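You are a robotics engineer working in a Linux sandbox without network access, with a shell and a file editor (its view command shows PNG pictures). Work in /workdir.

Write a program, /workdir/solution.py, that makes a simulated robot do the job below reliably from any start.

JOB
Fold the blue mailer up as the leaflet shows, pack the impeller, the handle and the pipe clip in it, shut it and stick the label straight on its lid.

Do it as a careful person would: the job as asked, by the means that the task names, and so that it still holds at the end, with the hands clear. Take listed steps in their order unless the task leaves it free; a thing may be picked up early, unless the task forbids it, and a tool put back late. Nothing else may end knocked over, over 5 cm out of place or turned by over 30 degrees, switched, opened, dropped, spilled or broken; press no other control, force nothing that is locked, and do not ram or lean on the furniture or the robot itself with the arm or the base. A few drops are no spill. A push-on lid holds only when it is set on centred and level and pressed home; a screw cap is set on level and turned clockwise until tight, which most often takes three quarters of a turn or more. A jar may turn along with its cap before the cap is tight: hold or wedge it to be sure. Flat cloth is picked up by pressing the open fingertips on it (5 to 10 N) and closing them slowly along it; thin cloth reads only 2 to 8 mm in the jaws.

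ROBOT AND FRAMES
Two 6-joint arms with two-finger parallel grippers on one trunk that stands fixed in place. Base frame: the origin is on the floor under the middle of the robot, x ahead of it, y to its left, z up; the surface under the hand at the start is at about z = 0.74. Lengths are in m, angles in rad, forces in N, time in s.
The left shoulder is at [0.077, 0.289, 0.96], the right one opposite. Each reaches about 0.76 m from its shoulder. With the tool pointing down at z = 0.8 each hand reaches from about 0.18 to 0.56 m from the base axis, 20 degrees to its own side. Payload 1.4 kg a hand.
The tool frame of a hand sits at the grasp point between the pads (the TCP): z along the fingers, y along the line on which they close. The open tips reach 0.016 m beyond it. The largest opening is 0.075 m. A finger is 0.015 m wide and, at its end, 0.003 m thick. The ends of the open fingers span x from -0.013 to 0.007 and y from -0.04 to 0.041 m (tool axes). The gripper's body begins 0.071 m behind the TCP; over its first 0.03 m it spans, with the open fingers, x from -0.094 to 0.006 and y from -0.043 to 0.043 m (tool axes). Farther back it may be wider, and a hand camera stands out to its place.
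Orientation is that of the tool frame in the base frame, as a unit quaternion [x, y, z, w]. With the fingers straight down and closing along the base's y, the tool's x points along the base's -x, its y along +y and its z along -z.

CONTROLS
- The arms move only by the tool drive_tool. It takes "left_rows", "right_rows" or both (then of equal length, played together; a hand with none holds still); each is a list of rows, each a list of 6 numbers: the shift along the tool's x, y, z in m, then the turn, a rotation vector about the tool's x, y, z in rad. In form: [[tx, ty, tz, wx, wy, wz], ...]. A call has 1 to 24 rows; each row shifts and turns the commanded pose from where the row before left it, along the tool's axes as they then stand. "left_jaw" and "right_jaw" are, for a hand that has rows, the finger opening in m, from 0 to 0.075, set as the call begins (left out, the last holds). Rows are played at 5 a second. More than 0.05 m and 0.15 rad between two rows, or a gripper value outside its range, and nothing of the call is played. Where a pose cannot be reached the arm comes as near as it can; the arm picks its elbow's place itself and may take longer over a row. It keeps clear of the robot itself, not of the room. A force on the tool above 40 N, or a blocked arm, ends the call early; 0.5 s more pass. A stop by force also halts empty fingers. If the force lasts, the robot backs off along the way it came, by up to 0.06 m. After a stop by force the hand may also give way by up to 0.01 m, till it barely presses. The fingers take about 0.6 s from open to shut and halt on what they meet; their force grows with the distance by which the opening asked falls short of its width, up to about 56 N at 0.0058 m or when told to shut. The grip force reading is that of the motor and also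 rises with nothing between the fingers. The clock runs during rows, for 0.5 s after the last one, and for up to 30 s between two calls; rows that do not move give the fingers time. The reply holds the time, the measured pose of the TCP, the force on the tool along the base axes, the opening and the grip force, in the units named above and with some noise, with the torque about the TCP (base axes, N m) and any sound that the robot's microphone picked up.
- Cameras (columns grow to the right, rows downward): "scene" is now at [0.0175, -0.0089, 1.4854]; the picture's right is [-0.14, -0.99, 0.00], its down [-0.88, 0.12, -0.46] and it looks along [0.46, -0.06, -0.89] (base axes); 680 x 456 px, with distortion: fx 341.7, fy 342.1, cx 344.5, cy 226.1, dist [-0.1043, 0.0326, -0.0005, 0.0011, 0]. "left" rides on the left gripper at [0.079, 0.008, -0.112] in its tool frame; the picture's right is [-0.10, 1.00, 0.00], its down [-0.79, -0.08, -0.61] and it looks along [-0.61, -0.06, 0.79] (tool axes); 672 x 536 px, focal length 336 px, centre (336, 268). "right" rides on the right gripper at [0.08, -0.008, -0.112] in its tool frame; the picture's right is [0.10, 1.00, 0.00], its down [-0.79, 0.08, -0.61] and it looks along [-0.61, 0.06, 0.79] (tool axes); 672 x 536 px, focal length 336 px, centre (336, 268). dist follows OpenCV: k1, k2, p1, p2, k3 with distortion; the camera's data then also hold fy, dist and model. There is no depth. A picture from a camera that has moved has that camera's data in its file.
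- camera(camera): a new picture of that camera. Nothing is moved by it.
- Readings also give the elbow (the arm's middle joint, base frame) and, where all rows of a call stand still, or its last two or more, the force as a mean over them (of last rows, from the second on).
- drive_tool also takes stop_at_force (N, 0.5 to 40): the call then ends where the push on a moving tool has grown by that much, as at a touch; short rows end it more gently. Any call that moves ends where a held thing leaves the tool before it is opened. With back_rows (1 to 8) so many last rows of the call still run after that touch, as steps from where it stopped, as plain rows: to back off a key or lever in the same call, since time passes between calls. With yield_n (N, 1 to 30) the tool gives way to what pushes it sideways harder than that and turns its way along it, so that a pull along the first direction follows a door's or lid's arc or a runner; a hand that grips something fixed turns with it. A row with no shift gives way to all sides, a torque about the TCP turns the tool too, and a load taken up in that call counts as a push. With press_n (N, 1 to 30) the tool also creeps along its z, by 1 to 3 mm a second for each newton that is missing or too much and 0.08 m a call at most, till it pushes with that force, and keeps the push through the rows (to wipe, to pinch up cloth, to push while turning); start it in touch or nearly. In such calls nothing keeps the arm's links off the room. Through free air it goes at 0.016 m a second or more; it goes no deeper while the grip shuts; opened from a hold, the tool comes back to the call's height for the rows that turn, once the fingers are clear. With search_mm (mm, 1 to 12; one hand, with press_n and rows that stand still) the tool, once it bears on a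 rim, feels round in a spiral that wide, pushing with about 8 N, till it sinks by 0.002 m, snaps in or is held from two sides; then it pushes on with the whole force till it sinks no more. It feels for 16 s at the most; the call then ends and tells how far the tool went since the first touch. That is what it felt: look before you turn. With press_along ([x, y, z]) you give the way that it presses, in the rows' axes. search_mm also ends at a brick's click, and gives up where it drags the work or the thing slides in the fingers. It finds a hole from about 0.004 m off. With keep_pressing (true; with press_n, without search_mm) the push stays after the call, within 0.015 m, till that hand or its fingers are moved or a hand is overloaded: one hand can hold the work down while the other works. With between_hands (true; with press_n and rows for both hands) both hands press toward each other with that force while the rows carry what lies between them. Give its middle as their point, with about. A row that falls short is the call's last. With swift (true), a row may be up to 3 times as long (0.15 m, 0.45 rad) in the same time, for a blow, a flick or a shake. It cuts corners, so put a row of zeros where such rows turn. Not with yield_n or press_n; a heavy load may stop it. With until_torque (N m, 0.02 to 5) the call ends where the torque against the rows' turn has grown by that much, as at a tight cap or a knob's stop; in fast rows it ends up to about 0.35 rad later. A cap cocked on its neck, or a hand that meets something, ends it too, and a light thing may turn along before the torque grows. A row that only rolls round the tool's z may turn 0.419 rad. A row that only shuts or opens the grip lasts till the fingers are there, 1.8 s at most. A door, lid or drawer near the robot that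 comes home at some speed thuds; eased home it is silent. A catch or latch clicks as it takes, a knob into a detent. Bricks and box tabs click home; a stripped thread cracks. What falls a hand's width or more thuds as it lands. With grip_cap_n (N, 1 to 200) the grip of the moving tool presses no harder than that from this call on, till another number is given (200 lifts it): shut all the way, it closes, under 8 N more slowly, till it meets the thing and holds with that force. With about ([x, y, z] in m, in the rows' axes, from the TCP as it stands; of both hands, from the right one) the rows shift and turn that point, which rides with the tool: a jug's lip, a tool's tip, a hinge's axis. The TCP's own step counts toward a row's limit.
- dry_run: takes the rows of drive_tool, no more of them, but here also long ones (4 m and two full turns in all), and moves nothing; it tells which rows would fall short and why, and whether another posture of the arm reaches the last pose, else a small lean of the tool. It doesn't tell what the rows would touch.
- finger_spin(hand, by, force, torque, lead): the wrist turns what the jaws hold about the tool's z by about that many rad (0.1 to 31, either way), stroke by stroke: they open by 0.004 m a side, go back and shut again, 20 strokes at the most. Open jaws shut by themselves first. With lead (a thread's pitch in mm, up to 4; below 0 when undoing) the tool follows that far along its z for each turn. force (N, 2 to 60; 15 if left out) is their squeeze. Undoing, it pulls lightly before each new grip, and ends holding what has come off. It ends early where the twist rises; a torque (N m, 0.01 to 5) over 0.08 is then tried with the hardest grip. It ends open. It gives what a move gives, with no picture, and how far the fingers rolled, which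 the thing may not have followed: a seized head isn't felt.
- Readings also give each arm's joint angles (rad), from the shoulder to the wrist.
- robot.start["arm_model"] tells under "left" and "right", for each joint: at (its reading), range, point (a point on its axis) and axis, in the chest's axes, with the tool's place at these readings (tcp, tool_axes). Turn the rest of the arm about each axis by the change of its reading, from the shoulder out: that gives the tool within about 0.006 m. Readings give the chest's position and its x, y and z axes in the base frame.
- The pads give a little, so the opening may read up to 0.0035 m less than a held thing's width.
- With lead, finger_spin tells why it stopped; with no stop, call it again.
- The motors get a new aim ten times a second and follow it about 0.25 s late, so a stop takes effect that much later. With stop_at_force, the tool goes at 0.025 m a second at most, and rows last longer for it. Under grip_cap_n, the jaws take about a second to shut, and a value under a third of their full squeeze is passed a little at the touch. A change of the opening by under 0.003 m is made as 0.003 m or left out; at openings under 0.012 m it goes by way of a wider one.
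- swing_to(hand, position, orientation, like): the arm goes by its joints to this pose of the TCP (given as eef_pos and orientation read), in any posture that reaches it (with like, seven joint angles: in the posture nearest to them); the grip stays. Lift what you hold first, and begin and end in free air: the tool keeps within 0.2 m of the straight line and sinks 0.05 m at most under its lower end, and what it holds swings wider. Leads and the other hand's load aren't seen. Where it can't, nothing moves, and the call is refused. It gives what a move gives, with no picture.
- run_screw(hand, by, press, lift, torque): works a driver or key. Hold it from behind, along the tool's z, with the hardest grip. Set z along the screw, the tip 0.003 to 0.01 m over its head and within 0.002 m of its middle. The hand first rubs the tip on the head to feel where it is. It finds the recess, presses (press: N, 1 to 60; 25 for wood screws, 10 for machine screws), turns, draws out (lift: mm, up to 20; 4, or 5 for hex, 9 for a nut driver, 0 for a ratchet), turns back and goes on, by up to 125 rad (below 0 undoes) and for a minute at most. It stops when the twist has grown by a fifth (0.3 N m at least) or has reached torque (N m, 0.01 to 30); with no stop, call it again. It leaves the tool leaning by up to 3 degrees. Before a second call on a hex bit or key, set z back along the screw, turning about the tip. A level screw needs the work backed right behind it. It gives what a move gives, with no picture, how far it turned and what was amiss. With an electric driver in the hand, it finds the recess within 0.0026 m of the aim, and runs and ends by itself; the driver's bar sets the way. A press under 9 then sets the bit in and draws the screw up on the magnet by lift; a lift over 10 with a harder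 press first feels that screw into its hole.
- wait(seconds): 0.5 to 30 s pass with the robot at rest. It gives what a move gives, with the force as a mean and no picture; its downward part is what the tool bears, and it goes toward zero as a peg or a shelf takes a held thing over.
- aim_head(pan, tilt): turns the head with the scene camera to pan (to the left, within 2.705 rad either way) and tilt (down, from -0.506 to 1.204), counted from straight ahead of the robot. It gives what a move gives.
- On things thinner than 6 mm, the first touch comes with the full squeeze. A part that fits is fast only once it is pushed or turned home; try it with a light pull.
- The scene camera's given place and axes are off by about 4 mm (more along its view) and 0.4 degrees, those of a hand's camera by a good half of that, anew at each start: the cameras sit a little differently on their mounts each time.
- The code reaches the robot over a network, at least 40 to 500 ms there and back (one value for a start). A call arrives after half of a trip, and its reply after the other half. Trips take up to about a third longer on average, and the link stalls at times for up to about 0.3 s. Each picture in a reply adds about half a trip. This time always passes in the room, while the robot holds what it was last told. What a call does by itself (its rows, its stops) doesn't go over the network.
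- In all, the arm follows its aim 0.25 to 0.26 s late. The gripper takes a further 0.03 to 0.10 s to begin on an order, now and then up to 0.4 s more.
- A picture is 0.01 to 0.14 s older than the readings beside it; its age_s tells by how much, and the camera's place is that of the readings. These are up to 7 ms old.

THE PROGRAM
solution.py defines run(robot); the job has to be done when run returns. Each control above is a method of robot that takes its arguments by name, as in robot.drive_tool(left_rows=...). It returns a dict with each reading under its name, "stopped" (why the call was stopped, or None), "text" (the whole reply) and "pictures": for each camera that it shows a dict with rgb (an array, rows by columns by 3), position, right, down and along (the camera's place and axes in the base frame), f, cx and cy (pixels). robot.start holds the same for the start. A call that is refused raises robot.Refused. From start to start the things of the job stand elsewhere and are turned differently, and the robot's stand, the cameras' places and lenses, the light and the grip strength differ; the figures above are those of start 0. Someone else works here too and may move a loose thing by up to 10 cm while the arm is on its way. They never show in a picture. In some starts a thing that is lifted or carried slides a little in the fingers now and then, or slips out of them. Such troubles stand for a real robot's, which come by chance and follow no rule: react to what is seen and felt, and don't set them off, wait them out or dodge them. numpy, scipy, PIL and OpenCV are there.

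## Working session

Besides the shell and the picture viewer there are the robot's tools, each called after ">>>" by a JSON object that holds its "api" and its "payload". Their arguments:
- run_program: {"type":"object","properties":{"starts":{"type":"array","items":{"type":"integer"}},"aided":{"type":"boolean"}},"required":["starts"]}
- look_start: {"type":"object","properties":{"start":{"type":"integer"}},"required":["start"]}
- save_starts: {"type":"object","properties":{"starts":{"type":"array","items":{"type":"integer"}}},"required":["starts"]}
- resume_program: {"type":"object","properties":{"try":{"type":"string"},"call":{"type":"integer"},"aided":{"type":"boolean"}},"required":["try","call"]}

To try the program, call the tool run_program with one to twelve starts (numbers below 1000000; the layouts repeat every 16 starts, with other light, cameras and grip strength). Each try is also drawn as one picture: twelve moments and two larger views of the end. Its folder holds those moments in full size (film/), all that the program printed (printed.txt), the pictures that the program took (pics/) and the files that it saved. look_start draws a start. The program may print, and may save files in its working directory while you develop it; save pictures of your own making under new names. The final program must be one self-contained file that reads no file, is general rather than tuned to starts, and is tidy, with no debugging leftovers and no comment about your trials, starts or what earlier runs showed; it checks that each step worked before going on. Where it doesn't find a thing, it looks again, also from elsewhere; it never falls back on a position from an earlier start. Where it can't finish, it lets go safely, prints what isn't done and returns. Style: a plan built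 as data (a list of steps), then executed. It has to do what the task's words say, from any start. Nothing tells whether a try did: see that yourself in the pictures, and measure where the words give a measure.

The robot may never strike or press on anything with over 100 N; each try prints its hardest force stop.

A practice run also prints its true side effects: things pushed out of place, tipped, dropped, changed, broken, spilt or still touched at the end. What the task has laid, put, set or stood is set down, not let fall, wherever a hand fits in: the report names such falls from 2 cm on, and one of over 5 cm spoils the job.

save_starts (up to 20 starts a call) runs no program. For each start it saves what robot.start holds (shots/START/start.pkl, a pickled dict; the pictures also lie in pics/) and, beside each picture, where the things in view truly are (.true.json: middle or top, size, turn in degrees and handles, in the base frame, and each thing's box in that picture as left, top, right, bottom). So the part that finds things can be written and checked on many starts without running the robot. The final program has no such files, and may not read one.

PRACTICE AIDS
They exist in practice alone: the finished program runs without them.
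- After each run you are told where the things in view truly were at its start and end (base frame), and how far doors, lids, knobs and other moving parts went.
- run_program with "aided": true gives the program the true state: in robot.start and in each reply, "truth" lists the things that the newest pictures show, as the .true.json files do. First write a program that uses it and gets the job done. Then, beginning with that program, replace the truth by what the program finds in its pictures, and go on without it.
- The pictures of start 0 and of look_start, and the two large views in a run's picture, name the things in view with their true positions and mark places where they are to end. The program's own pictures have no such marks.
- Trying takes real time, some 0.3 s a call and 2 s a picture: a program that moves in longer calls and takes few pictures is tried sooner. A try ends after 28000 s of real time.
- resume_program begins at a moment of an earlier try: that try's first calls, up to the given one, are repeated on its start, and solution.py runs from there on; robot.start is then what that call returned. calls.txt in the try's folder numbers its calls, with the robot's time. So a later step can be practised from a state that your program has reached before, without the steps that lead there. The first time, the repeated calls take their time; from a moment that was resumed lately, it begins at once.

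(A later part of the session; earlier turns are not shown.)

>>> {"api": "run_program", "payload": {"starts": [112,113,114,115,116,117,118,119,120,121,122,123], "aided": true}}

```text
start 112: the program ran to its end; ended at 1667 s after 855 calls; force stops 0; side effects: none; picture: runs/099_start112/film.png
truly, at the start (base frame, m): blue mailer middle [0.395, -0.12, 0.741], turned -68.0 degrees; impeller middle [0.401, 0.254, 0.748], turned -122.0 degrees; blue mailer inside top [0.399, -0.118, 0.743], turned -68.0 degrees; handle middle [0.273, 0.15, 0.748], turned -152.0 degrees; pipe clip middle [0.431, 0.106, 0.748], turned 1.0 degrees; label middle [0.517, -0.489, 0.815], turned -67.0 degrees; blue mailer left inner wall middle [0.321, 0.062, 0.741], turned to 0.0 degrees (shut 90.0, open 0.0); blue mailer front wall middle [0.312, -0.154, 0.741], turned to 0.0 degrees (shut 90.0, open 0.0); blue mailer left wall top middle [0.335, 0.028, 0.741], turned to 0.0 degrees (shut 90.0, open 0.0); blue mailer right front ear middle [0.354, -0.256, 0.741], turned to -0.0 degrees (shut 90.0, open 0.0); blue mailer left outer wall middle [0.349, -0.006, 0.741], turned to -0.0 degrees (shut 90.0, open 0.0); blue mailer right outer wall middle [0.441, -0.233, 0.741], turned to -0.0 degrees (shut 90.0, open 0.0); blue mailer left back ear middle [0.436, 0.016, 0.741], turned to 0.0 degrees (shut 90.0, open 0.0); blue mailer right wall top middle [0.455, -0.268, 0.741], turned to 0.0 degrees (shut 90.0, open 0.0); blue mailer left front ear middle [0.271, -0.052, 0.741], turned to -0.0 degrees (shut 90.0, open 0.0); blue mailer back wall middle [0.479, -0.086, 0.741], turned to -0.0 degrees (shut 90.0, open 0.0)
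truly, at the end (base frame, m): label middle [0.401, 0.01, 0.815], turned -61.0 degrees; label feeder middle [0.551, -0.474, 0.777], turned -67.0 degrees; blue mailer left wall top middle [0.35, 0.101, 0.809], turned to 90.5 degrees (shut 90.0, open 0.0); blue mailer left outer wall middle [0.348, 0.104, 0.776], turned to 89.6 degrees (shut 90.0, open 0.0); blue mailer left lid wing middle [0.354, 0.093, 0.788], turned to 93.1 degrees (shut 90.0, open 0.0)
truly, parts that move: blue mailer left inner wall turns from 90 (shut) to 0 (open) degrees: 0 at the start, 0 to 110.5 on the way, 88.9 at the end; blue mailer front wall turns from 90 (shut) to 0 (open) degrees: 0 at the start, 0 to 97.4 on the way, 89.4 at the end; blue mailer left wall top turns from 90 (shut) to 0 (open) degrees: 0 at the start, -0.1 to 97.2 on the way, 90.5 at the end; blue mailer right front ear turns from 90 (shut) to 0 (open) degrees: -0 at the start, -0 to 145.1 on the way, 89.5 at the end; blue mailer left outer wall turns from 90 (shut) to 0 (open) degrees: -0 at the start, -0.1 to 90.4 on the way, 89.6 at the end; blue mailer right outer wall turns from 90 (shut) to 0 (open) degrees: -0 at the start, -0 to 90.4 on the way, 89.6 at the end; blue mailer left back ear turns from 90 (shut) to 0 (open) degrees: 0 at the start, -27.8 to 142.9 on the way, 89.6 at the end; blue mailer right wall top turns from 90 (shut) to 0 (open) degrees: 0 at the start, -0.1 to 99.8 on the way, 91.3 at the end
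EXC 3 @57 the fingers have missed the pipe clip ['clear_away', 'shelve', 'pick_up']
EXC 49 @731 the lid doesn't stay shut ['shut_lid']
END 53 855

start 113: the program ran to its end; ended at 107 s after 52 calls; force stops 0; side effects: none; picture: runs/099_start113/film.png
truly, at the start (base frame, m): blue mailer middle [0.305, -0.021, 0.741], turned -112.0 degrees; impeller middle [0.258, 0.278, 0.748], turned -168.0 degrees; blue mailer inside top [0.309, -0.023, 0.743], turned -112.0 degrees; handle middle [0.361, 0.253, 0.748], turned 154.0 degrees; pipe clip middle [0.545, 0.149, 0.748], turned -111.0 degrees; label middle [0.518, -0.318, 0.815], turned -99.0 degrees; blue mailer right outer wall middle [0.259, -0.135, 0.741], turned to -0.0 degrees (shut 90.0, open 0.0); blue mailer right back ear middle [0.346, -0.157, 0.741], turned to 0.0 degrees (shut 90.0, open 0.0); blue mailer left inner wall middle [0.38, 0.161, 0.741], turned to 0.0 degrees (shut 90.0, open 0.0); blue mailer right wall top middle [0.245, -0.169, 0.741], turned to 0.0 degrees (shut 90.0, open 0.0); blue mailer left wall top middle [0.366, 0.127, 0.741], turned to 0.0 degrees (shut 90.0, open 0.0); blue mailer back wall middle [0.389, -0.056, 0.741], turned to -0.0 degrees (shut 90.0, open 0.0); blue mailer left front ear middle [0.265, 0.114, 0.741], turned to -0.0 degrees (shut 90.0, open 0.0); blue mailer right inner wall middle [0.231, -0.203, 0.741], turned to 0.0 degrees (shut 90.0, open 0.0); blue mailer left outer wall middle [0.352, 0.092, 0.741], turned to -0.0 degrees (shut 90.0, open 0.0); blue mailer right front ear middle [0.181, -0.089, 0.741], turned to -0.0 degrees (shut 90.0, open 0.0)
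truly, at the end (base frame, m): blue mailer middle [0.305, -0.021, 0.741], turned -112.0 degrees; impeller middle [0.256, 0.272, 0.766], turned -94.0 degrees; blue mailer inside top [0.309, -0.023, 0.743], turned -112.0 degrees; handle middle [0.361, 0.253, 0.748], turned 154.0 degrees; pipe clip middle [0.545, 0.149, 0.748], turned -111.0 degrees; label middle [0.518, -0.318, 0.815], turned -99.0 degrees; blue mailer right inner wall middle [0.231, -0.203, 0.741], turned to 0.0 degrees (shut 90.0, open 0.0); label feeder middle [0.555, -0.324, 0.777], turned -99.0 degrees; blue mailer right wall top middle [0.245, -0.169, 0.741], turned to 0.0 degrees (shut 90.0, open 0.0); blue mailer left inner wall middle [0.38, 0.161, 0.741], turned to 0.0 degrees (shut 90.0, open 0.0); blue mailer right back ear middle [0.346, -0.157, 0.741], turned to 0.0 degrees (shut 90.0, open 0.0); blue mailer right lid wing middle [0.432, -0.184, 0.741], turned to 0.0 degrees (shut 90.0, open 0.0); blue mailer right outer wall middle [0.259, -0.135, 0.741], turned to -0.0 degrees (shut 90.0, open 0.0)
truly, parts that move: blue mailer right outer wall turns from 90 (shut) to 0 (open) degrees: -0 at the start, -0 to -0 on the way, -0 at the end; blue mailer right back ear turns from 90 (shut) to 0 (open) degrees: 0 at the start, 0 to 0 on the way, 0 at the end; blue mailer left inner wall turns from 90 (shut) to 0 (open) degrees: 0 at the start, 0 to 0 on the way, 0 at the end; blue mailer right wall top turns from 90 (shut) to 0 (open) degrees: 0 at the start, 0 to 0 on the way, 0 at the end; blue mailer left wall top turns from 90 (shut) to 0 (open) degrees: 0 at the start, 0 to 0 on the way, 0 at the end; blue mailer back wall turns from 90 (shut) to 0 (open) degrees: -0 at the start,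 -0 to -0 on the way, -0 at the end; blue mailer left front ear turns from 90 (shut) to 0 (open) degrees: -0 at the start, -0 to -0 on the way, -0 at the end; blue mailer right inner wall turns from 90 (shut) to 0 (open) degrees: 0 at the start, 0 to 0 on the way, 0 at the end
EXC 1 @18 the fingers have missed the impeller ['clear_away', 'shelve', 'pick_up']
EXC 1 @28 the impeller isn't where it was ['clear_away', 'shelve', 'pick_up']
EXC 1 @38 the impeller isn't where it was ['clear_away', 'shelve', 'pick_up']
EXC 1 @47 the impeller isn't where it was ['clear_away', 'shelve', 'pick_up']
END 1 52

start 114: the program ran to its end; ended at 1807 s after 934 calls; force stops 1, the hardest at 40 N; side effects: none; picture: runs/099_start114/film.png
truly, at the start (base frame, m): blue mailer middle [0.491, -0.005, 0.741], turned -152.0 degrees; impeller middle [0.389, 0.212, 0.748], turned 159.0 degrees; blue mailer inside top [0.493, -0.008, 0.743], turned -152.0 degrees; handle middle [0.272, 0.103, 0.748], turned 155.0 degrees; pipe clip middle [0.468, 0.338, 0.748], turned -101.0 degrees; label middle [0.272, -0.371, 0.815], turned -97.0 degrees; blue mailer right inner wall middle [0.318, -0.097, 0.741], turned to 0.0 degrees (shut 90.0, open 0.0); blue mailer right wall top middle [0.35, -0.08, 0.741], turned to 0.0 degrees (shut 90.0, open 0.0); blue mailer front wall middle [0.449, 0.075, 0.741], turned to 0.0 degrees (shut 90.0, open 0.0); blue mailer right outer wall middle [0.383, -0.062, 0.741], turned to -0.0 degrees (shut 90.0, open 0.0); blue mailer right front ear middle [0.352, 0.022, 0.741], turned to -0.0 degrees (shut 90.0, open 0.0); blue mailer left front ear middle [0.547, 0.126, 0.741], turned to -0.0 degrees (shut 90.0, open 0.0);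 blue mailer right back ear middle [0.436, -0.135, 0.741], turned to 0.0 degrees (shut 90.0, open 0.0); blue mailer right lid wing middle [0.486, -0.211, 0.741], turned to 0.0 degrees (shut 90.0, open 0.0); blue mailer back wall middle [0.534, -0.085, 0.741], turned to -0.0 degrees (shut 90.0, open 0.0); blue mailer left outer wall middle [0.6, 0.053, 0.741], turned to -0.0 degrees (shut 90.0, open 0.0)
truly, at the end (base frame, m): blue mailer middle [0.368, 0.021, 0.741], turned -64.0 degrees; label middle [0.378, 0.003, 0.81], turned -64.0 degrees; label feeder middle [0.31, -0.376, 0.777], turned -97.0 degrees; blue mailer left wall top middle [0.33, 0.098, 0.809], turned to 91.1 degrees (shut 90.0, open 0.0); blue mailer left outer wall middle [0.329, 0.101, 0.776], turned to 89.6 degrees (shut 90.0, open 0.0)
truly, parts that move: blue mailer right inner wall turns from 90 (shut) to 0 (open) degrees: 0 at the start, 0 to 110.1 on the way, 88.3 at the end; blue mailer right wall top turns from 90 (shut) to 0 (open) degrees: 0 at the start, -0.1 to 99.3 on the way, 91.1 at the end; blue mailer front wall turns from 90 (shut) to 0 (open) degrees: 0 at the start, 0 to 96.8 on the way, 89.4 at the end; blue mailer right outer wall turns from 90 (shut) to 0 (open) degrees: -0 at the start, -0 to 90.5 on the way, 89.6 at the end; blue mailer right front ear turns from 90 (shut) to 0 (open) degrees: -0 at the start, -0 to 158.6 on the way, 89.8 at the end; blue mailer left front ear turns from 90 (shut) to 0 (open) degrees: -0 at the start, -0 to 143.5 on the way, 89.5 at the end; blue mailer right back ear turns from 90 (shut) to 0 (open) degrees: 0 at the start, -33.7 to 155.9 on the way, 90 at the end; blue mailer right lid wing turns from 90 (shut) to 0 (open) degrees: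 0 at the start, 0 to 159.8 on the way, 91.6 at the end
EXC 35 @537 the fingers have missed the impeller ['pack', 'pick_up']
EXC 49 @809 the lid doesn't stay shut ['shut_lid']
END 53 934

start 115: the program ran to its end; ended at 2074 s after 951 calls; force stops 0; side effects: none; picture: runs/099_start115/film.png
truly, at the start (base frame, m): blue mailer middle [0.396, -0.176, 0.741], turned -97.0 degrees; impeller middle [0.326, 0.134, 0.748], turned 138.0 degrees; blue mailer inside top [0.399, -0.176, 0.743], turned -97.0 degrees; handle middle [0.576, 0.087, 0.748], turned 37.0 degrees; pipe clip middle [0.463, 0.238, 0.748], turned 154.0 degrees; label middle [0.588, -0.528, 0.815], turned -54.0 degrees; blue mailer right outer wall middle [0.38, -0.297, 0.741], turned to -0.0 degrees (shut 90.0, open 0.0); blue mailer right front ear middle [0.293, -0.274, 0.741], turned to -0.0 degrees (shut 90.0, open 0.0); blue mailer right wall top middle [0.375, -0.334, 0.741], turned to 0.0 degrees (shut 90.0, open 0.0); blue mailer front wall middle [0.306, -0.164, 0.741], turned to 0.0 degrees (shut 90.0, open 0.0); blue mailer right inner wall middle [0.371, -0.371, 0.741], turned to 0.0 degrees (shut 90.0, open 0.0); blue mailer right back ear middle [0.47, -0.296, 0.741], turned to 0.0 degrees (shut 90.0, open 0.0); blue mailer back wall middle [0.485, -0.187, 0.741], turned to -0.0 degrees (shut 90.0, open 0.0); blue mailer left front ear middle [0.321, -0.055, 0.741], turned to -0.0 degrees (shut 90.0, open 0.0); blue mailer left outer wall middle [0.411, -0.054, 0.741], turned to -0.0 degrees (shut 90.0, open 0.0); blue mailer right lid wing middle [0.561, -0.3, 0.741], turned to 0.0 degrees (shut 90.0, open 0.0)
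truly, at the end (base frame, m): blue mailer middle [0.426, 0.07, 0.741], turned -82.0 degrees; impeller middle [0.418, 0.039, 0.751], turned 32.0 degrees; blue mailer inside top [0.43, 0.071, 0.743], turned -82.0 degrees; handle middle [0.46, 0.071, 0.751], turned -84.0 degrees; pipe clip middle [0.414, 0.103, 0.751], turned 97.0 degrees; label middle [0.588, -0.528, 0.815], turned -54.0 degrees; blue mailer left lid wing middle [0.466, 0.179, 0.864], turned to 6.1 degrees (shut 90.0, open 0.0); blue mailer left wall top middle [0.413, 0.154, 0.81], turned to 89.4 degrees (shut 90.0, open 0.0); blue mailer tuck flap middle [0.462, 0.075, 0.939], turned to 49.4 degrees (shut 90.0, open 0.0); blue mailer left front ear middle [0.382, 0.149, 0.774], turned to 89.5 degrees (shut 90.0, open 0.0); blue mailer left outer wall middle [0.413, 0.158, 0.776], turned to 89.6 degrees (shut 90.0, open 0.0); blue mailer left inner wall middle [0.414, 0.15, 0.776], turned to 90.0 degrees (shut 90.0, open 0.0); blue mailer lid middle [0.484, 0.079, 0.864], turned to -0.6 degrees (shut 90.0, open 0.0); label feeder middle [0.618, -0.506, 0.777], turned -54.0 degrees
truly, parts that move: blue mailer right outer wall turns from 90 (shut) to 0 (open) degrees: -0 at the start, -0 to 90.4 on the way, 89.6 at the end; blue mailer right front ear turns from 90 (shut) to 0 (open) degrees: -0 at the start, -0 to 145.7 on the way, 89.5 at the end; blue mailer right wall top turns from 90 (shut) to 0 (open) degrees: 0 at the start, -0.1 to 99.7 on the way, 90.8 at the end; blue mailer front wall turns from 90 (shut) to 0 (open) degrees: 0 at the start, 0 to 98.5 on the way, 89.2 at the end; blue mailer right inner wall turns from 90 (shut) to 0 (open) degrees: 0 at the start, 0 to 108.4 on the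 way, 88.6 at the end; blue mailer right back ear turns from 90 (shut) to 0 (open) degrees: 0 at the start, -27.8 to 155.5 on the way, 89.5 at the end; blue mailer back wall turns from 90 (shut) to 0 (open) degrees: -0 at the start, -0 to 148.2 on the way, 89.4 at the end; blue mailer left front ear turns from 90 (shut) to 0 (open) degrees: -0 at the start, -0 to 145 on the way, 89.5 at the end
EXC 41 @658 the right wing springs back to 77 degrees ['fold_wing']
EXC 41 @753 the right wing springs back to 78 degrees ['fold_wing']
EXC 41 @846 the right wing springs back to 78 degrees ['fold_wing']
EXC 41 @942 the right wing springs back to 78 degrees ['fold_wing']
END 41 951

start 116: the program ran to its end; ended at 1999 s after 992 calls; force stops 0; side effects: none; picture: runs/099_start116/film.png
truly, at the start (base frame, m): blue mailer middle [0.387, -0.105, 0.741], turned -117.0 degrees; impeller middle [0.372, 0.144, 0.748], turned -23.0 degrees; blue mailer inside top [0.39, -0.107, 0.743], turned -117.0 degrees; handle middle [0.475, 0.181, 0.748], turned 29.0 degrees; pipe clip middle [0.334, 0.232, 0.748], turned 53.0 degrees; label middle [0.343, -0.389, 0.815], turned -93.0 degrees; blue mailer right front ear middle [0.257, -0.163, 0.741], turned to -0.0 degrees (shut 90.0, open 0.0); blue mailer right outer wall middle [0.331, -0.214, 0.741], turned to -0.0 degrees (shut 90.0, open 0.0); blue mailer front wall middle [0.306, -0.064, 0.741], turned to 0.0 degrees (shut 90.0, open 0.0); blue mailer right wall top middle [0.314, -0.248, 0.741], turned to 0.0 degrees (shut 90.0, open 0.0); blue mailer right inner wall middle [0.298, -0.281, 0.741], turned to 0.0 degrees (shut 90.0, open 0.0); blue mailer right back ear middle [0.416, -0.244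, 0.741], turned to 0.0 degrees (shut 90.0, open 0.0); blue mailer back wall middle [0.468, -0.146, 0.741], turned to -0.0 degrees (shut 90.0, open 0.0); blue mailer left front ear middle [0.357, 0.033, 0.741], turned to -0.0 degrees (shut 90.0, open 0.0); blue mailer left outer wall middle [0.442, 0.004, 0.741], turned to -0.0 degrees (shut 90.0, open 0.0); label feeder middle [0.381, -0.391, 0.777], turned -93.0 degrees
truly, at the end (base frame, m): blue mailer middle [0.419, 0.069, 0.741], turned -86.0 degrees; impeller middle [0.407, 0.036, 0.751], turned -96.0 degrees; blue mailer inside top [0.423, 0.069, 0.743], turned -86.0 degrees; handle middle [0.449, 0.073, 0.751], turned -87.0 degrees; pipe clip middle [0.412, 0.107, 0.751], turned 91.0 degrees; label middle [0.343, -0.389, 0.815], turned -93.0 degrees; label feeder middle [0.381, -0.391, 0.777], turned -93.0 degrees; blue mailer left lid wing middle [0.47, 0.174, 0.864], turned to 5.2 degrees (shut 90.0, open 0.0); blue mailer left wall top middle [0.414, 0.154, 0.81], turned to 86.5 degrees (shut 90.0, open 0.0); blue mailer tuck flap middle [0.457, 0.071, 0.939], turned to 52.3 degrees (shut 90.0, open 0.0); blue mailer left front ear middle [0.382, 0.152, 0.774], turned to 89.5 degrees (shut 90.0, open 0.0); blue mailer left outer wall middle [0.413, 0.157, 0.776], turned to 89.6 degrees (shut 90.0, open 0.0); blue mailer left inner wall middle [0.414, 0.15, 0.776], turned to 92.9 degrees (shut 90.0, open 0.0); blue mailer lid middle [0.478, 0.073, 0.864], turned to -1.2 degrees (shut 90.0, open 0.0)
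truly, parts that move: blue mailer right front ear turns from 90 (shut) to 0 (open) degrees: -0 at the start, -0 to 146.3 on the way, 89.5 at the end; blue mailer right outer wall turns from 90 (shut) to 0 (open) degrees: -0 at the start, -0 to 90.4 on the way, 89.6 at the end; blue mailer front wall turns from 90 (shut) to 0 (open) degrees: 0 at the start, 0 to 97.1 on the way, 89.5 at the end; blue mailer right wall top turns from 90 (shut) to 0 (open) degrees: 0 at the start, -0.1 to 99.6 on the way, 91.5 at the end; blue mailer right inner wall turns from 90 (shut) to 0 (open) degrees: 0 at the start, 0 to 106.9 on the way, 87.9 at the end; blue mailer right back ear turns from 90 (shut) to 0 (open) degrees: 0 at the start, -27.9 to 155.9 on the way, 89.5 at the end; blue mailer back wall turns from 90 (shut) to 0 (open) degrees: -0 at the start, -0 to 148.3 on the way, 89.1 at the end; blue mailer left front ear turns from 90 (shut) to 0 (open) degrees: -0 at the start, -0 to 148.1 on the way, 89.5 at the end
EXC 41 @696 the right wing springs back to 78 degrees ['fold_wing']
EXC 41 @791 the right wing springs back to 78 degrees ['fold_wing']
EXC 41 @886 the right wing springs back to 78 degrees ['fold_wing']
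EXC 41 @983 the right wing springs back to 87 degrees ['fold_wing']
END 41 992

start 117: the program ran to its end; ended at 115 s after 68 calls; force stops 0; side effects: none; picture: runs/099_start117/film.png
truly, at the start (base frame, m): blue mailer middle [0.327, -0.083, 0.741], turned -104.0 degrees; impeller middle [0.507, 0.085, 0.748], turned 26.0 degrees; blue mailer inside top [0.331, -0.084, 0.743], turned -104.0 degrees; handle middle [0.43, 0.287, 0.748], turned 113.0 degrees; pipe clip middle [0.514, 0.286, 0.748], turned 140.0 degrees; label middle [0.462, -0.372, 0.815], turned -58.0 degrees; blue mailer right outer wall middle [0.297, -0.202, 0.741], turned to -0.0 degrees (shut 90.0, open 0.0); blue mailer front wall middle [0.239, -0.061, 0.741], turned to 0.0 degrees (shut 90.0, open 0.0); blue mailer right front ear middle [0.213, -0.168, 0.741], turned to -0.0 degrees (shut 90.0, open 0.0); blue mailer back wall middle [0.415, -0.105, 0.741], turned to -0.0 degrees (shut 90.0, open 0.0); blue mailer right wall top middle [0.288, -0.238, 0.741], turned to 0.0 degrees (shut 90.0, open 0.0); blue mailer right back ear middle [0.386, -0.212, 0.741], turned to 0.0 degrees (shut 90.0, open 0.0); blue mailer right inner wall middle [0.279, -0.274, 0.741], turned to 0.0 degrees (shut 90.0, open 0.0); blue mailer left outer wall middle [0.357, 0.036, 0.741], turned to -0.0 degrees (shut 90.0, open 0.0); blue mailer left front ear middle [0.267, 0.045, 0.741], turned to -0.0 degrees (shut 90.0, open 0.0); blue mailer left back ear middle [0.44, 0.002, 0.741], turned to 0.0 degrees (shut 90.0, open 0.0)
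truly, at the end (base frame, m): blue mailer middle [0.327, -0.083, 0.741], turned -104.0 degrees; impeller middle [0.507, 0.085, 0.748], turned 26.0 degrees; blue mailer inside top [0.331, -0.084, 0.743], turned -104.0 degrees; handle middle [0.43, 0.287, 0.748], turned 113.0 degrees; pipe clip middle [0.514, 0.286, 0.748], turned 140.0 degrees; label middle [0.462, -0.372, 0.815], turned -58.0 degrees; blue mailer right inner wall middle [0.279, -0.274, 0.741], turned to 0.0 degrees (shut 90.0, open 0.0); label feeder middle [0.494, -0.352, 0.777], turned -58.0 degrees; blue mailer right wall top middle [0.288, -0.238, 0.741], turned to 0.0 degrees (shut 90.0, open 0.0); blue mailer right outer wall middle [0.297, -0.202, 0.741], turned to -0.0 degrees (shut 90.0, open 0.0); blue mailer right back ear middle [0.386, -0.212, 0.741], turned to 0.0 degrees (shut 90.0, open 0.0); blue mailer right front ear middle [0.213, -0.168, 0.741], turned to -0.0 degrees (shut 90.0, open 0.0); blue mailer right lid wing middle [0.476, -0.226, 0.741], turned to 0.0 degrees (shut 90.0, open 0.0)
truly, parts that move: blue mailer right outer wall turns from 90 (shut) to 0 (open) degrees: -0 at the start, -0 to -0 on the way, -0 at the end; blue mailer front wall turns from 90 (shut) to 0 (open) degrees: 0 at the start, 0 to 0 on the way, 0 at the end; blue mailer right front ear turns from 90 (shut) to 0 (open) degrees: -0 at the start, -0 to -0 on the way, -0 at the end; blue mailer back wall turns from 90 (shut) to 0 (open) degrees: -0 at the start, -0 to -0 on the way, -0 at the end; blue mailer right wall top turns from 90 (shut) to 0 (open) degrees: 0 at the start, 0 to 0 on the way, 0 at the end; blue mailer right back ear turns from 90 (shut) to 0 (open) degrees: 0 at the start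, 0 to 0 on the way, 0 at the end; blue mailer right inner wall turns from 90 (shut) to 0 (open) degrees: 0 at the start, 0 to 0 on the way, 0 at the end; blue mailer left outer wall turns from 90 (shut) to 0 (open) degrees: -0 at the start, -0 to -0 on the way, -0 at the end
EXC 0 @12 the label is nowhere to be seen ['look_round', 'find_label']
EXC 0 @29 the label is nowhere to be seen ['look_round', 'find_label']
EXC 0 @46 the label is nowhere to be seen ['look_round', 'find_label']
EXC 0 @63 the label is nowhere to be seen ['look_round', 'find_label']
END 0 68

start 118: the program ran to its end; ended at 1642 s after 844 calls; force stops 0; side effects: none; picture: runs/099_start118/film.png
truly, at the start (base frame, m): blue mailer middle [0.298, -0.04, 0.741], turned -103.0 degrees; impeller middle [0.482, 0.077, 0.748], turned -128.0 degrees; blue mailer inside top [0.302, -0.041, 0.743], turned -103.0 degrees; handle middle [0.444, 0.295, 0.748], turned 140.0 degrees; pipe clip middle [0.552, 0.167, 0.748], turned 65.0 degrees; label middle [0.382, -0.415, 0.815], turned -125.0 degrees; blue mailer right outer wall middle [0.27, -0.16, 0.741], turned to -0.0 degrees (shut 90.0, open 0.0); blue mailer right back ear middle [0.36, -0.167, 0.741], turned to 0.0 degrees (shut 90.0, open 0.0); blue mailer right wall top middle [0.262, -0.196, 0.741], turned to 0.0 degrees (shut 90.0, open 0.0); blue mailer back wall middle [0.386, -0.061, 0.741], turned to -0.0 degrees (shut 90.0, open 0.0); blue mailer right inner wall middle [0.254, -0.232, 0.741], turned to 0.0 degrees (shut 90.0, open 0.0); blue mailer right front ear middle [0.186, -0.128, 0.741], turned to -0.0 degrees (shut 90.0, open 0.0); blue mailer front wall middle [0.21, -0.02, 0.741], turned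 to 0.0 degrees (shut 90.0, open 0.0); blue mailer right lid wing middle [0.45, -0.18, 0.741], turned to 0.0 degrees (shut 90.0, open 0.0); blue mailer lid middle [0.473, -0.08, 0.741], turned to -0.0 degrees (shut 90.0, open 0.0); blue mailer left back ear middle [0.409, 0.047, 0.741], turned to 0.0 degrees (shut 90.0, open 0.0)
truly, at the end (base frame, m): label middle [0.382, 0.003, 0.809], turned -64.0 degrees; label feeder middle [0.413, -0.437, 0.777], turned -125.0 degrees; blue mailer left wall top middle [0.334, 0.098, 0.809], turned to 91.8 degrees (shut 90.0, open 0.0); blue mailer left outer wall middle [0.332, 0.101, 0.776], turned to 89.6 degrees (shut 90.0, open 0.0); blue mailer left lid wing middle [0.34, 0.091, 0.782], turned to 92.7 degrees (shut 90.0, open 0.0)
truly, parts that move: blue mailer right outer wall turns from 90 (shut) to 0 (open) degrees: -0 at the start, -0 to 90.4 on the way, 89.6 at the end; blue mailer right back ear turns from 90 (shut) to 0 (open) degrees: 0 at the start, -22.3 to 146.6 on the way, 89.6 at the end; blue mailer right wall top turns from 90 (shut) to 0 (open) degrees: 0 at the start, -0.1 to 99.8 on the way, 91.1 at the end; blue mailer back wall turns from 90 (shut) to 0 (open) degrees: -0 at the start, -0 to 145.9 on the way, 91 at the end; blue mailer right inner wall turns from 90 (shut) to 0 (open) degrees: 0 at the start, 0 to 107.7 on the way, 88.3 at the end; blue mailer right front ear turns from 90 (shut) to 0 (open) degrees: -0 at the start, -0 to 148.4 on the way, 89.5 at the end; blue mailer front wall turns from 90 (shut) to 0 (open) degrees: 0 at the start, 0 to 98.4 on the way, 89.4 at the end; blue mailer right lid wing turns from 90 (shut) to 0 (open) degrees: 0 at the start, 0 to 158.4 on the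 way, 93.8 at the end
EXC 36 @502 the fingers have missed the handle ['pack', 'pick_up']
EXC 51 @734 the label has stayed on its feeder ['take_label']
END 53 844

start 119: the program ran to its end; ended at 1615 s after 883 calls; force stops 0; side effects: none; picture: runs/099_start119/film.png
truly, at the start (base frame, m): blue mailer middle [0.322, -0.021, 0.741], turned -147.0 degrees; impeller middle [0.215, 0.322, 0.748], turned -173.0 degrees; blue mailer inside top [0.324, -0.025, 0.743], turned -147.0 degrees; handle middle [0.4, 0.29, 0.748], turned 112.0 degrees; pipe clip middle [0.52, 0.246, 0.748], turned 114.0 degrees; label middle [0.475, -0.358, 0.815], turned -67.0 degrees; blue mailer back wall middle [0.371, -0.098, 0.741], turned to -0.0 degrees (shut 90.0, open 0.0); blue mailer right back ear middle [0.277, -0.156, 0.741], turned to 0.0 degrees (shut 90.0, open 0.0); blue mailer right outer wall middle [0.219, -0.088, 0.741], turned to -0.0 degrees (shut 90.0, open 0.0); blue mailer lid middle [0.419, -0.172, 0.741], turned to -0.0 degrees (shut 90.0, open 0.0); blue mailer right lid wing middle [0.333, -0.228, 0.741], turned to 0.0 degrees (shut 90.0, open 0.0); blue mailer right wall top middle [0.187, -0.108, 0.741], turned to -0.0 degrees (shut 90.0, open 0.0); blue mailer left back ear middle [0.462, -0.037, 0.741], turned to 0.0 degrees (shut 90.0, open 0.0); blue mailer right inner wall middle [0.156, -0.128, 0.741], turned to 0.0 degrees (shut 90.0, open 0.0); blue mailer front wall middle [0.273, 0.054, 0.741], turned to 0.0 degrees (shut 90.0, open 0.0); blue mailer right front ear middle [0.181, -0.006, 0.741], turned to -0.0 degrees (shut 90.0, open 0.0)
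truly, at the end (base frame, m): label middle [0.402, 0.0, 0.809], turned -63.0 degrees; label feeder middle [0.51, -0.344, 0.777], turned -67.0 degrees; blue mailer left wall top middle [0.358, 0.094, 0.81], turned to 90.3 degrees (shut 90.0, open 0.0); blue mailer left outer wall middle [0.356, 0.097, 0.776], turned to 89.6 degrees (shut 90.0, open 0.0); blue mailer left lid wing middle [0.364, 0.087, 0.782], turned to 92.0 degrees (shut 90.0, open 0.0)
truly, parts that move: blue mailer back wall turns from 90 (shut) to 0 (open) degrees: -0 at the start, -0 to 148.2 on the way, 90.9 at the end; blue mailer right back ear turns from 90 (shut) to 0 (open) degrees: 0 at the start, -27.8 to 153.6 on the way, 89.5 at the end; blue mailer right outer wall turns from 90 (shut) to 0 (open) degrees: -0 at the start, -0 to 90.4 on the way, 89.6 at the end; blue mailer lid turns from 90 (shut) to 0 (open) degrees: -0 at the start, -5.2 to 91.5 on the way, 91.5 at the end; blue mailer right lid wing turns from 90 (shut) to 0 (open) degrees: 0 at the start, 0 to 162.4 on the way, 97.1 at the end; blue mailer right wall top turns from 90 (shut) to 0 (open) degrees: -0 at the start, -0 to 99.7 on the way, 90.5 at the end; blue mailer left back ear turns from 90 (shut) to 0 (open) degrees: 0 at the start, -27.8 to 143.7 on the way, 89.5 at the end; blue mailer right inner wall turns from 90 (shut) to 0 (open) degrees: 0 at the start, 0 to 109.6 on the way, 88.9 at the end
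EXC 5 @87 the right hand can't reach [0.553, -0.161, 0.856] ['lay_out', 'shove', 'stroke']
END 53 883

start 120: the program ran to its end; ended at 1648 s after 848 calls; force stops 0; side effects: none; picture: runs/099_start120/film.png
truly, at the start (base frame, m): blue mailer middle [0.389, -0.215, 0.741], turned -65.0 degrees; impeller middle [0.295, 0.108, 0.748], turned 57.0 degrees; blue mailer inside top [0.392, -0.213, 0.743], turned -65.0 degrees; handle middle [0.472, 0.091, 0.748], turned -36.0 degrees; pipe clip middle [0.343, 0.243, 0.748], turned -4.0 degrees; label middle [0.329, -0.518, 0.815], turned -65.0 degrees; blue mailer left inner wall middle [0.306, -0.036, 0.741], turned to 0.0 degrees (shut 90.0, open 0.0); blue mailer left wall top middle [0.322, -0.069, 0.741], turned to 0.0 degrees (shut 90.0, open 0.0); blue mailer front wall middle [0.307, -0.252, 0.741], turned to 0.0 degrees (shut 90.0, open 0.0); blue mailer left outer wall middle [0.337, -0.103, 0.741], turned to -0.0 degrees (shut 90.0, open 0.0); blue mailer left front ear middle [0.262, -0.152, 0.741], turned to -0.0 degrees (shut 90.0, open 0.0); blue mailer right front ear middle [0.353, -0.352, 0.741], turned to -0.0 degrees (shut 90.0, open 0.0); blue mailer left back ear middle [0.424, -0.077, 0.741], turned to 0.0 degrees (shut 90.0, open 0.0); blue mailer right outer wall middle [0.44, -0.326, 0.741], turned to -0.0 degrees (shut 90.0, open 0.0); blue mailer back wall middle [0.471, -0.177, 0.741], turned to -0.0 degrees (shut 90.0, open 0.0); blue mailer right wall top middle [0.455, -0.36, 0.741], turned to 0.0 degrees (shut 90.0, open 0.0)
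truly, at the end (base frame, m): blue mailer middle [0.363, 0.067, 0.741], turned -57.0 degrees; label middle [0.392, 0.018, 0.811], turned -64.0 degrees; label feeder middle [0.363, -0.502, 0.777], turned -65.0 degrees; blue mailer left wall top middle [0.317, 0.139, 0.809], turned to 92.8 degrees (shut 90.0, open 0.0); blue mailer left outer wall middle [0.315, 0.142, 0.776], turned to 89.6 degrees (shut 90.0, open 0.0); blue mailer left lid wing middle [0.323, 0.131, 0.783], turned to 94.0 degrees (shut 90.0, open 0.0)
truly, parts that move: blue mailer left inner wall turns from 90 (shut) to 0 (open) degrees: 0 at the start, 0 to 107.3 on the way, 86.6 at the end; blue mailer left wall top turns from 90 (shut) to 0 (open) degrees: 0 at the start, -0.1 to 97.3 on the way, 92.8 at the end; blue mailer front wall turns from 90 (shut) to 0 (open) degrees: 0 at the start, 0 to 97.5 on the way, 89.3 at the end; blue mailer left outer wall turns from 90 (shut) to 0 (open) degrees: -0 at the start, -0.1 to 90.4 on the way, 89.6 at the end; blue mailer left front ear turns from 90 (shut) to 0 (open) degrees: -0 at the start, -0 to 141.2 on the way, 89.5 at the end; blue mailer right front ear turns from 90 (shut) to 0 (open) degrees: -0 at the start, -0 to 146.5 on the way, 89.5 at the end; blue mailer left back ear turns from 90 (shut) to 0 (open) degrees: 0 at the start, -23.2 to 143 on the way, 89.9 at the end; blue mailer right outer wall turns from 90 (shut) to 0 (open) degrees: -0 at the start, -0.1 to 90.4 on the way, 89.6 at the end
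EXC 53 @837 the label doesn't lie straight on the lid ['press_label']
END 53 848

start 121: the program ran to its end; ended at 1650 s after 849 calls; force stops 1, the hardest at 40 N; side effects: none; picture: runs/099_start121/film.png
truly, at the start (base frame, m): blue mailer middle [0.331, 0.04, 0.741], turned -94.0 degrees; impeller middle [0.332, 0.407, 0.748], turned 144.0 degrees; blue mailer inside top [0.335, 0.039, 0.743], turned -94.0 degrees; handle middle [0.434, 0.305, 0.748], turned 166.0 degrees; pipe clip middle [0.331, 0.327, 0.748], turned -89.0 degrees; label middle [0.4, -0.236, 0.815], turned -110.0 degrees; blue mailer right front ear middle [0.234, -0.064, 0.741], turned to -0.0 degrees (shut 90.0, open 0.0); blue mailer right outer wall middle [0.322, -0.083, 0.741], turned to -0.0 degrees (shut 90.0, open 0.0); blue mailer front wall middle [0.241, 0.046, 0.741], turned to 0.0 degrees (shut 90.0, open 0.0); blue mailer right wall top middle [0.32, -0.12, 0.741], turned to 0.0 degrees (shut 90.0, open 0.0); blue mailer right inner wall middle [0.317, -0.156, 0.741], turned to 0.0 degrees (shut 90.0, open 0.0); blue mailer right back ear middle [0.412, -0.077, 0.741], turned to 0.0 degrees (shut 90.0, open 0.0); blue mailer left inner wall middle [0.345, 0.236, 0.741], turned to 0.0 degrees (shut 90.0, open 0.0); blue mailer left wall top middle [0.342, 0.199, 0.741], turned to 0.0 degrees (shut 90.0, open 0.0); blue mailer back wall middle [0.421, 0.033, 0.741], turned to -0.0 degrees (shut 90.0, open 0.0); blue mailer left front ear middle [0.25, 0.156, 0.741], turned to -0.0 degrees (shut 90.0, open 0.0)
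truly, at the end (base frame, m): label middle [0.384, -0.003, 0.81], turned -65.0 degrees; label feeder middle [0.435, -0.249, 0.777], turned -110.0 degrees; blue mailer left wall top middle [0.337, 0.095, 0.81], turned to 85.5 degrees (shut 90.0, open 0.0); blue mailer left outer wall middle [0.335, 0.098, 0.776], turned to 89.6 degrees (shut 90.0, open 0.0); blue mailer left lid wing middle [0.342, 0.087, 0.783], turned to 92.1 degrees (shut 90.0, open 0.0)
truly, parts that move: blue mailer right front ear turns from 90 (shut) to 0 (open) degrees: -0 at the start, -0 to 147.4 on the way, 89.5 at the end; blue mailer right outer wall turns from 90 (shut) to 0 (open) degrees: -0 at the start, -0 to 90.4 on the way, 89.6 at the end; blue mailer front wall turns from 90 (shut) to 0 (open) degrees: 0 at the start, 0 to 95.4 on the way, 89.4 at the end; blue mailer right wall top turns from 90 (shut) to 0 (open) degrees: 0 at the start, -0.1 to 99.8 on the way, 90.6 at the end; blue mailer right inner wall turns from 90 (shut) to 0 (open) degrees: 0 at the start, 0 to 107.3 on the way, 88.7 at the end; blue mailer right back ear turns from 90 (shut) to 0 (open) degrees: 0 at the start, -29.1 to 143.2 on the way, 89.7 at the end; blue mailer left inner wall turns from 90 (shut) to 0 (open) degrees: 0 at the start, 0 to 109 on the way, 93.9 at the end; blue mailer left wall top turns from 90 (shut) to 0 (open) degrees: 0 at the start, 0 to 94.8 on the way, 85.5 at the end
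EXC 2 @18 the fingers have missed the handle ['clear_away', 'shelve', 'pick_up']
EXC 33 @473 the move was cut short: stopped in row 2 (left hand): the force on the tool passed its limit at 40 N (the read ['let_wall_go', 'move', 'play']
END 53 849

start 122: the program ran to its end; ended at 1802 s after 883 calls; force stops 0; side effects: none; picture: runs/099_start122/film.png
truly, at the start (base frame, m): blue mailer middle [0.331, -0.155, 0.741], turned -114.0 degrees; impeller middle [0.284, 0.184, 0.748], turned 34.0 degrees; blue mailer inside top [0.335, -0.157, 0.743], turned -114.0 degrees; handle middle [0.396, 0.206, 0.748], turned 20.0 degrees; pipe clip middle [0.441, 0.113, 0.748], turned -170.0 degrees; label middle [0.483, -0.459, 0.815], turned -53.0 degrees; blue mailer right outer wall middle [0.282, -0.267, 0.741], turned to -0.0 degrees (shut 90.0, open 0.0); blue mailer back wall middle [0.414, -0.192, 0.741], turned to -0.0 degrees (shut 90.0, open 0.0); blue mailer right back ear middle [0.368, -0.292, 0.741], turned to 0.0 degrees (shut 90.0, open 0.0); blue mailer right wall top middle [0.266, -0.301, 0.741], turned to 0.0 degrees (shut 90.0, open 0.0); blue mailer front wall middle [0.248, -0.119, 0.741], turned to 0.0 degrees (shut 90.0, open 0.0); blue mailer right front ear middle [0.205, -0.22, 0.741], turned to -0.0 degrees (shut 90.0, open 0.0); blue mailer right inner wall middle [0.252, -0.335, 0.741], turned to 0.0 degrees (shut 90.0, open 0.0); blue mailer right lid wing middle [0.454, -0.321, 0.741], turned to 0.0 degrees (shut 90.0, open 0.0); blue mailer lid middle [0.495, -0.228, 0.741], turned to -0.0 degrees (shut 90.0, open 0.0); blue mailer left back ear middle [0.457, -0.091, 0.741], turned to 0.0 degrees (shut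 90.0, open 0.0)
truly, at the end (base frame, m): label middle [0.413, 0.002, 0.809], turned -69.0 degrees; label feeder middle [0.513, -0.436, 0.777], turned -53.0 degrees; blue mailer left wall top middle [0.37, 0.095, 0.81], turned to 87.7 degrees (shut 90.0, open 0.0); blue mailer left outer wall middle [0.369, 0.099, 0.776], turned to 89.6 degrees (shut 90.0, open 0.0)
truly, parts that move: blue mailer right outer wall turns from 90 (shut) to 0 (open) degrees: -0 at the start, -0 to 90.4 on the way, 89.6 at the end; blue mailer back wall turns from 90 (shut) to 0 (open) degrees: -0 at the start, -0 to 143.3 on the way, 90.9 at the end; blue mailer right back ear turns from 90 (shut) to 0 (open) degrees: 0 at the start, -15 to 154.2 on the way, 89.9 at the end; blue mailer right wall top turns from 90 (shut) to 0 (open) degrees: 0 at the start, -0.1 to 99.7 on the way, 90 at the end; blue mailer front wall turns from 90 (shut) to 0 (open) degrees: 0 at the start, 0 to 97.9 on the way, 89.4 at the end; blue mailer right front ear turns from 90 (shut) to 0 (open) degrees: -0 at the start, -0 to 144.1 on the way, 89.5 at the end; blue mailer right inner wall turns from 90 (shut) to 0 (open) degrees: 0 at the start, 0 to 106.6 on the way, 89.4 at the end; blue mailer right lid wing turns from 90 (shut) to 0 (open) degrees: 0 at the start, 0 to 162.5 on the way, 96.5 at the end
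END 53 883

start 123: the program ran to its end; ended at 2180 s after 1002 calls; force stops 0; side effects: none; picture: runs/099_start123/film.png
truly, at the start (base frame, m): blue mailer middle [0.256, 0.042, 0.741], turned -98.0 degrees; impeller middle [0.341, 0.363, 0.748], turned -130.0 degrees; blue mailer inside top [0.26, 0.042, 0.743], turned -98.0 degrees; handle middle [0.527, 0.298, 0.748], turned 97.0 degrees; pipe clip middle [0.423, 0.427, 0.748], turned 170.0 degrees; label middle [0.232, -0.3, 0.815], turned -119.0 degrees; label feeder middle [0.264, -0.319, 0.777], turned -119.0 degrees; blue mailer left inner wall middle [0.283, 0.237, 0.741], turned to 0.0 degrees (shut 90.0, open 0.0); blue mailer left wall top middle [0.278, 0.201, 0.741], turned to 0.0 degrees (shut 90.0, open 0.0); blue mailer left outer wall middle [0.273, 0.164, 0.741], turned to -0.0 degrees (shut 90.0, open 0.0); blue mailer left back ear middle [0.359, 0.139, 0.741], turned to 0.0 degrees (shut 90.0, open 0.0); blue mailer left front ear middle [0.183, 0.164, 0.741], turned to -0.0 degrees (shut 90.0, open 0.0); blue mailer right inner wall middle [0.228, -0.152, 0.741], turned to 0.0 degrees (shut 90.0, open 0.0); blue mailer right wall top middle [0.234, -0.116, 0.741], turned to 0.0 degrees (shut 90.0, open 0.0); blue mailer left lid wing middle [0.448, 0.119, 0.741], turned to 0.0 degrees (shut 90.0, open 0.0); blue mailer right back ear middle [0.329, -0.079, 0.741], turned to 0.0 degrees (shut 90.0, open 0.0)
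truly, at the end (base frame, m): blue mailer middle [0.419, 0.043, 0.741], turned -84.0 degrees; impeller middle [0.406, 0.015, 0.751], turned -173.0 degrees; blue mailer inside top [0.423, 0.044, 0.743], turned -84.0 degrees; handle middle [0.462, 0.06, 0.758], turned 94.0 degrees; pipe clip middle [0.407, 0.075, 0.751], turned 95.0 degrees; label middle [0.232, -0.3, 0.815], turned -119.0 degrees; label feeder middle [0.264, -0.319, 0.777], turned -119.0 degrees; blue mailer left lid wing middle [0.465, 0.15, 0.864], turned to 6.5 degrees (shut 90.0, open 0.0); blue mailer left wall top middle [0.411, 0.128, 0.81], turned to 86.0 degrees (shut 90.0, open 0.0); blue mailer left front ear middle [0.38, 0.125, 0.774], turned to 89.5 degrees (shut 90.0, open 0.0); blue mailer tuck flap middle [0.455, 0.047, 0.938], turned to 52.3 degrees (shut 90.0, open 0.0); blue mailer left outer wall middle [0.411, 0.131, 0.776], turned to 89.6 degrees (shut 90.0, open 0.0); blue mailer left inner wall middle [0.411, 0.124, 0.777], turned to 93.6 degrees (shut 90.0, open 0.0)
truly, parts that move: blue mailer left inner wall turns from 90 (shut) to 0 (open) degrees: 0 at the start, 0 to 110.2 on the way, 93.6 at the end; blue mailer left wall top turns from 90 (shut) to 0 (open) degrees: 0 at the start, -0.1 to 97.4 on the way, 86 at the end; blue mailer left outer wall turns from 90 (shut) to 0 (open) degrees: -0 at the start, -0.7 to 90.5 on the way, 89.6 at the end; blue mailer left back ear turns from 90 (shut) to 0 (open) degrees: 0 at the start, -15.6 to 143.5 on the way, 90 at the end; blue mailer left front ear turns from 90 (shut) to 0 (open) degrees: -0 at the start, -0 to 144.2 on the way, 89.5 at the end; blue mailer right inner wall turns from 90 (shut) to 0 (open) degrees: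 0 at the start, 0 to 105.8 on the way, 87.4 at the end; blue mailer right wall top turns from 90 (shut) to 0 (open) degrees: 0 at the start, -0.1 to 99.8 on the way, 92 at the end; blue mailer left lid wing turns from 90 (shut) to 0 (open) degrees: 0 at the start, 0 to 21.1 on the way, 6.5 at the end
EXC 36 @531 the mailer has been moved ['pack', 'look', 'look']
EXC 41 @718 the right wing springs back to 78 degrees ['fold_wing']
EXC 41 @809 the right wing springs back to 79 degrees ['fold_wing']
EXC 41 @900 the right wing springs back to 80 degrees ['fold_wing']
EXC 41 @993 the right wing springs back to 80 degrees ['fold_wing']
END 41 1002
```

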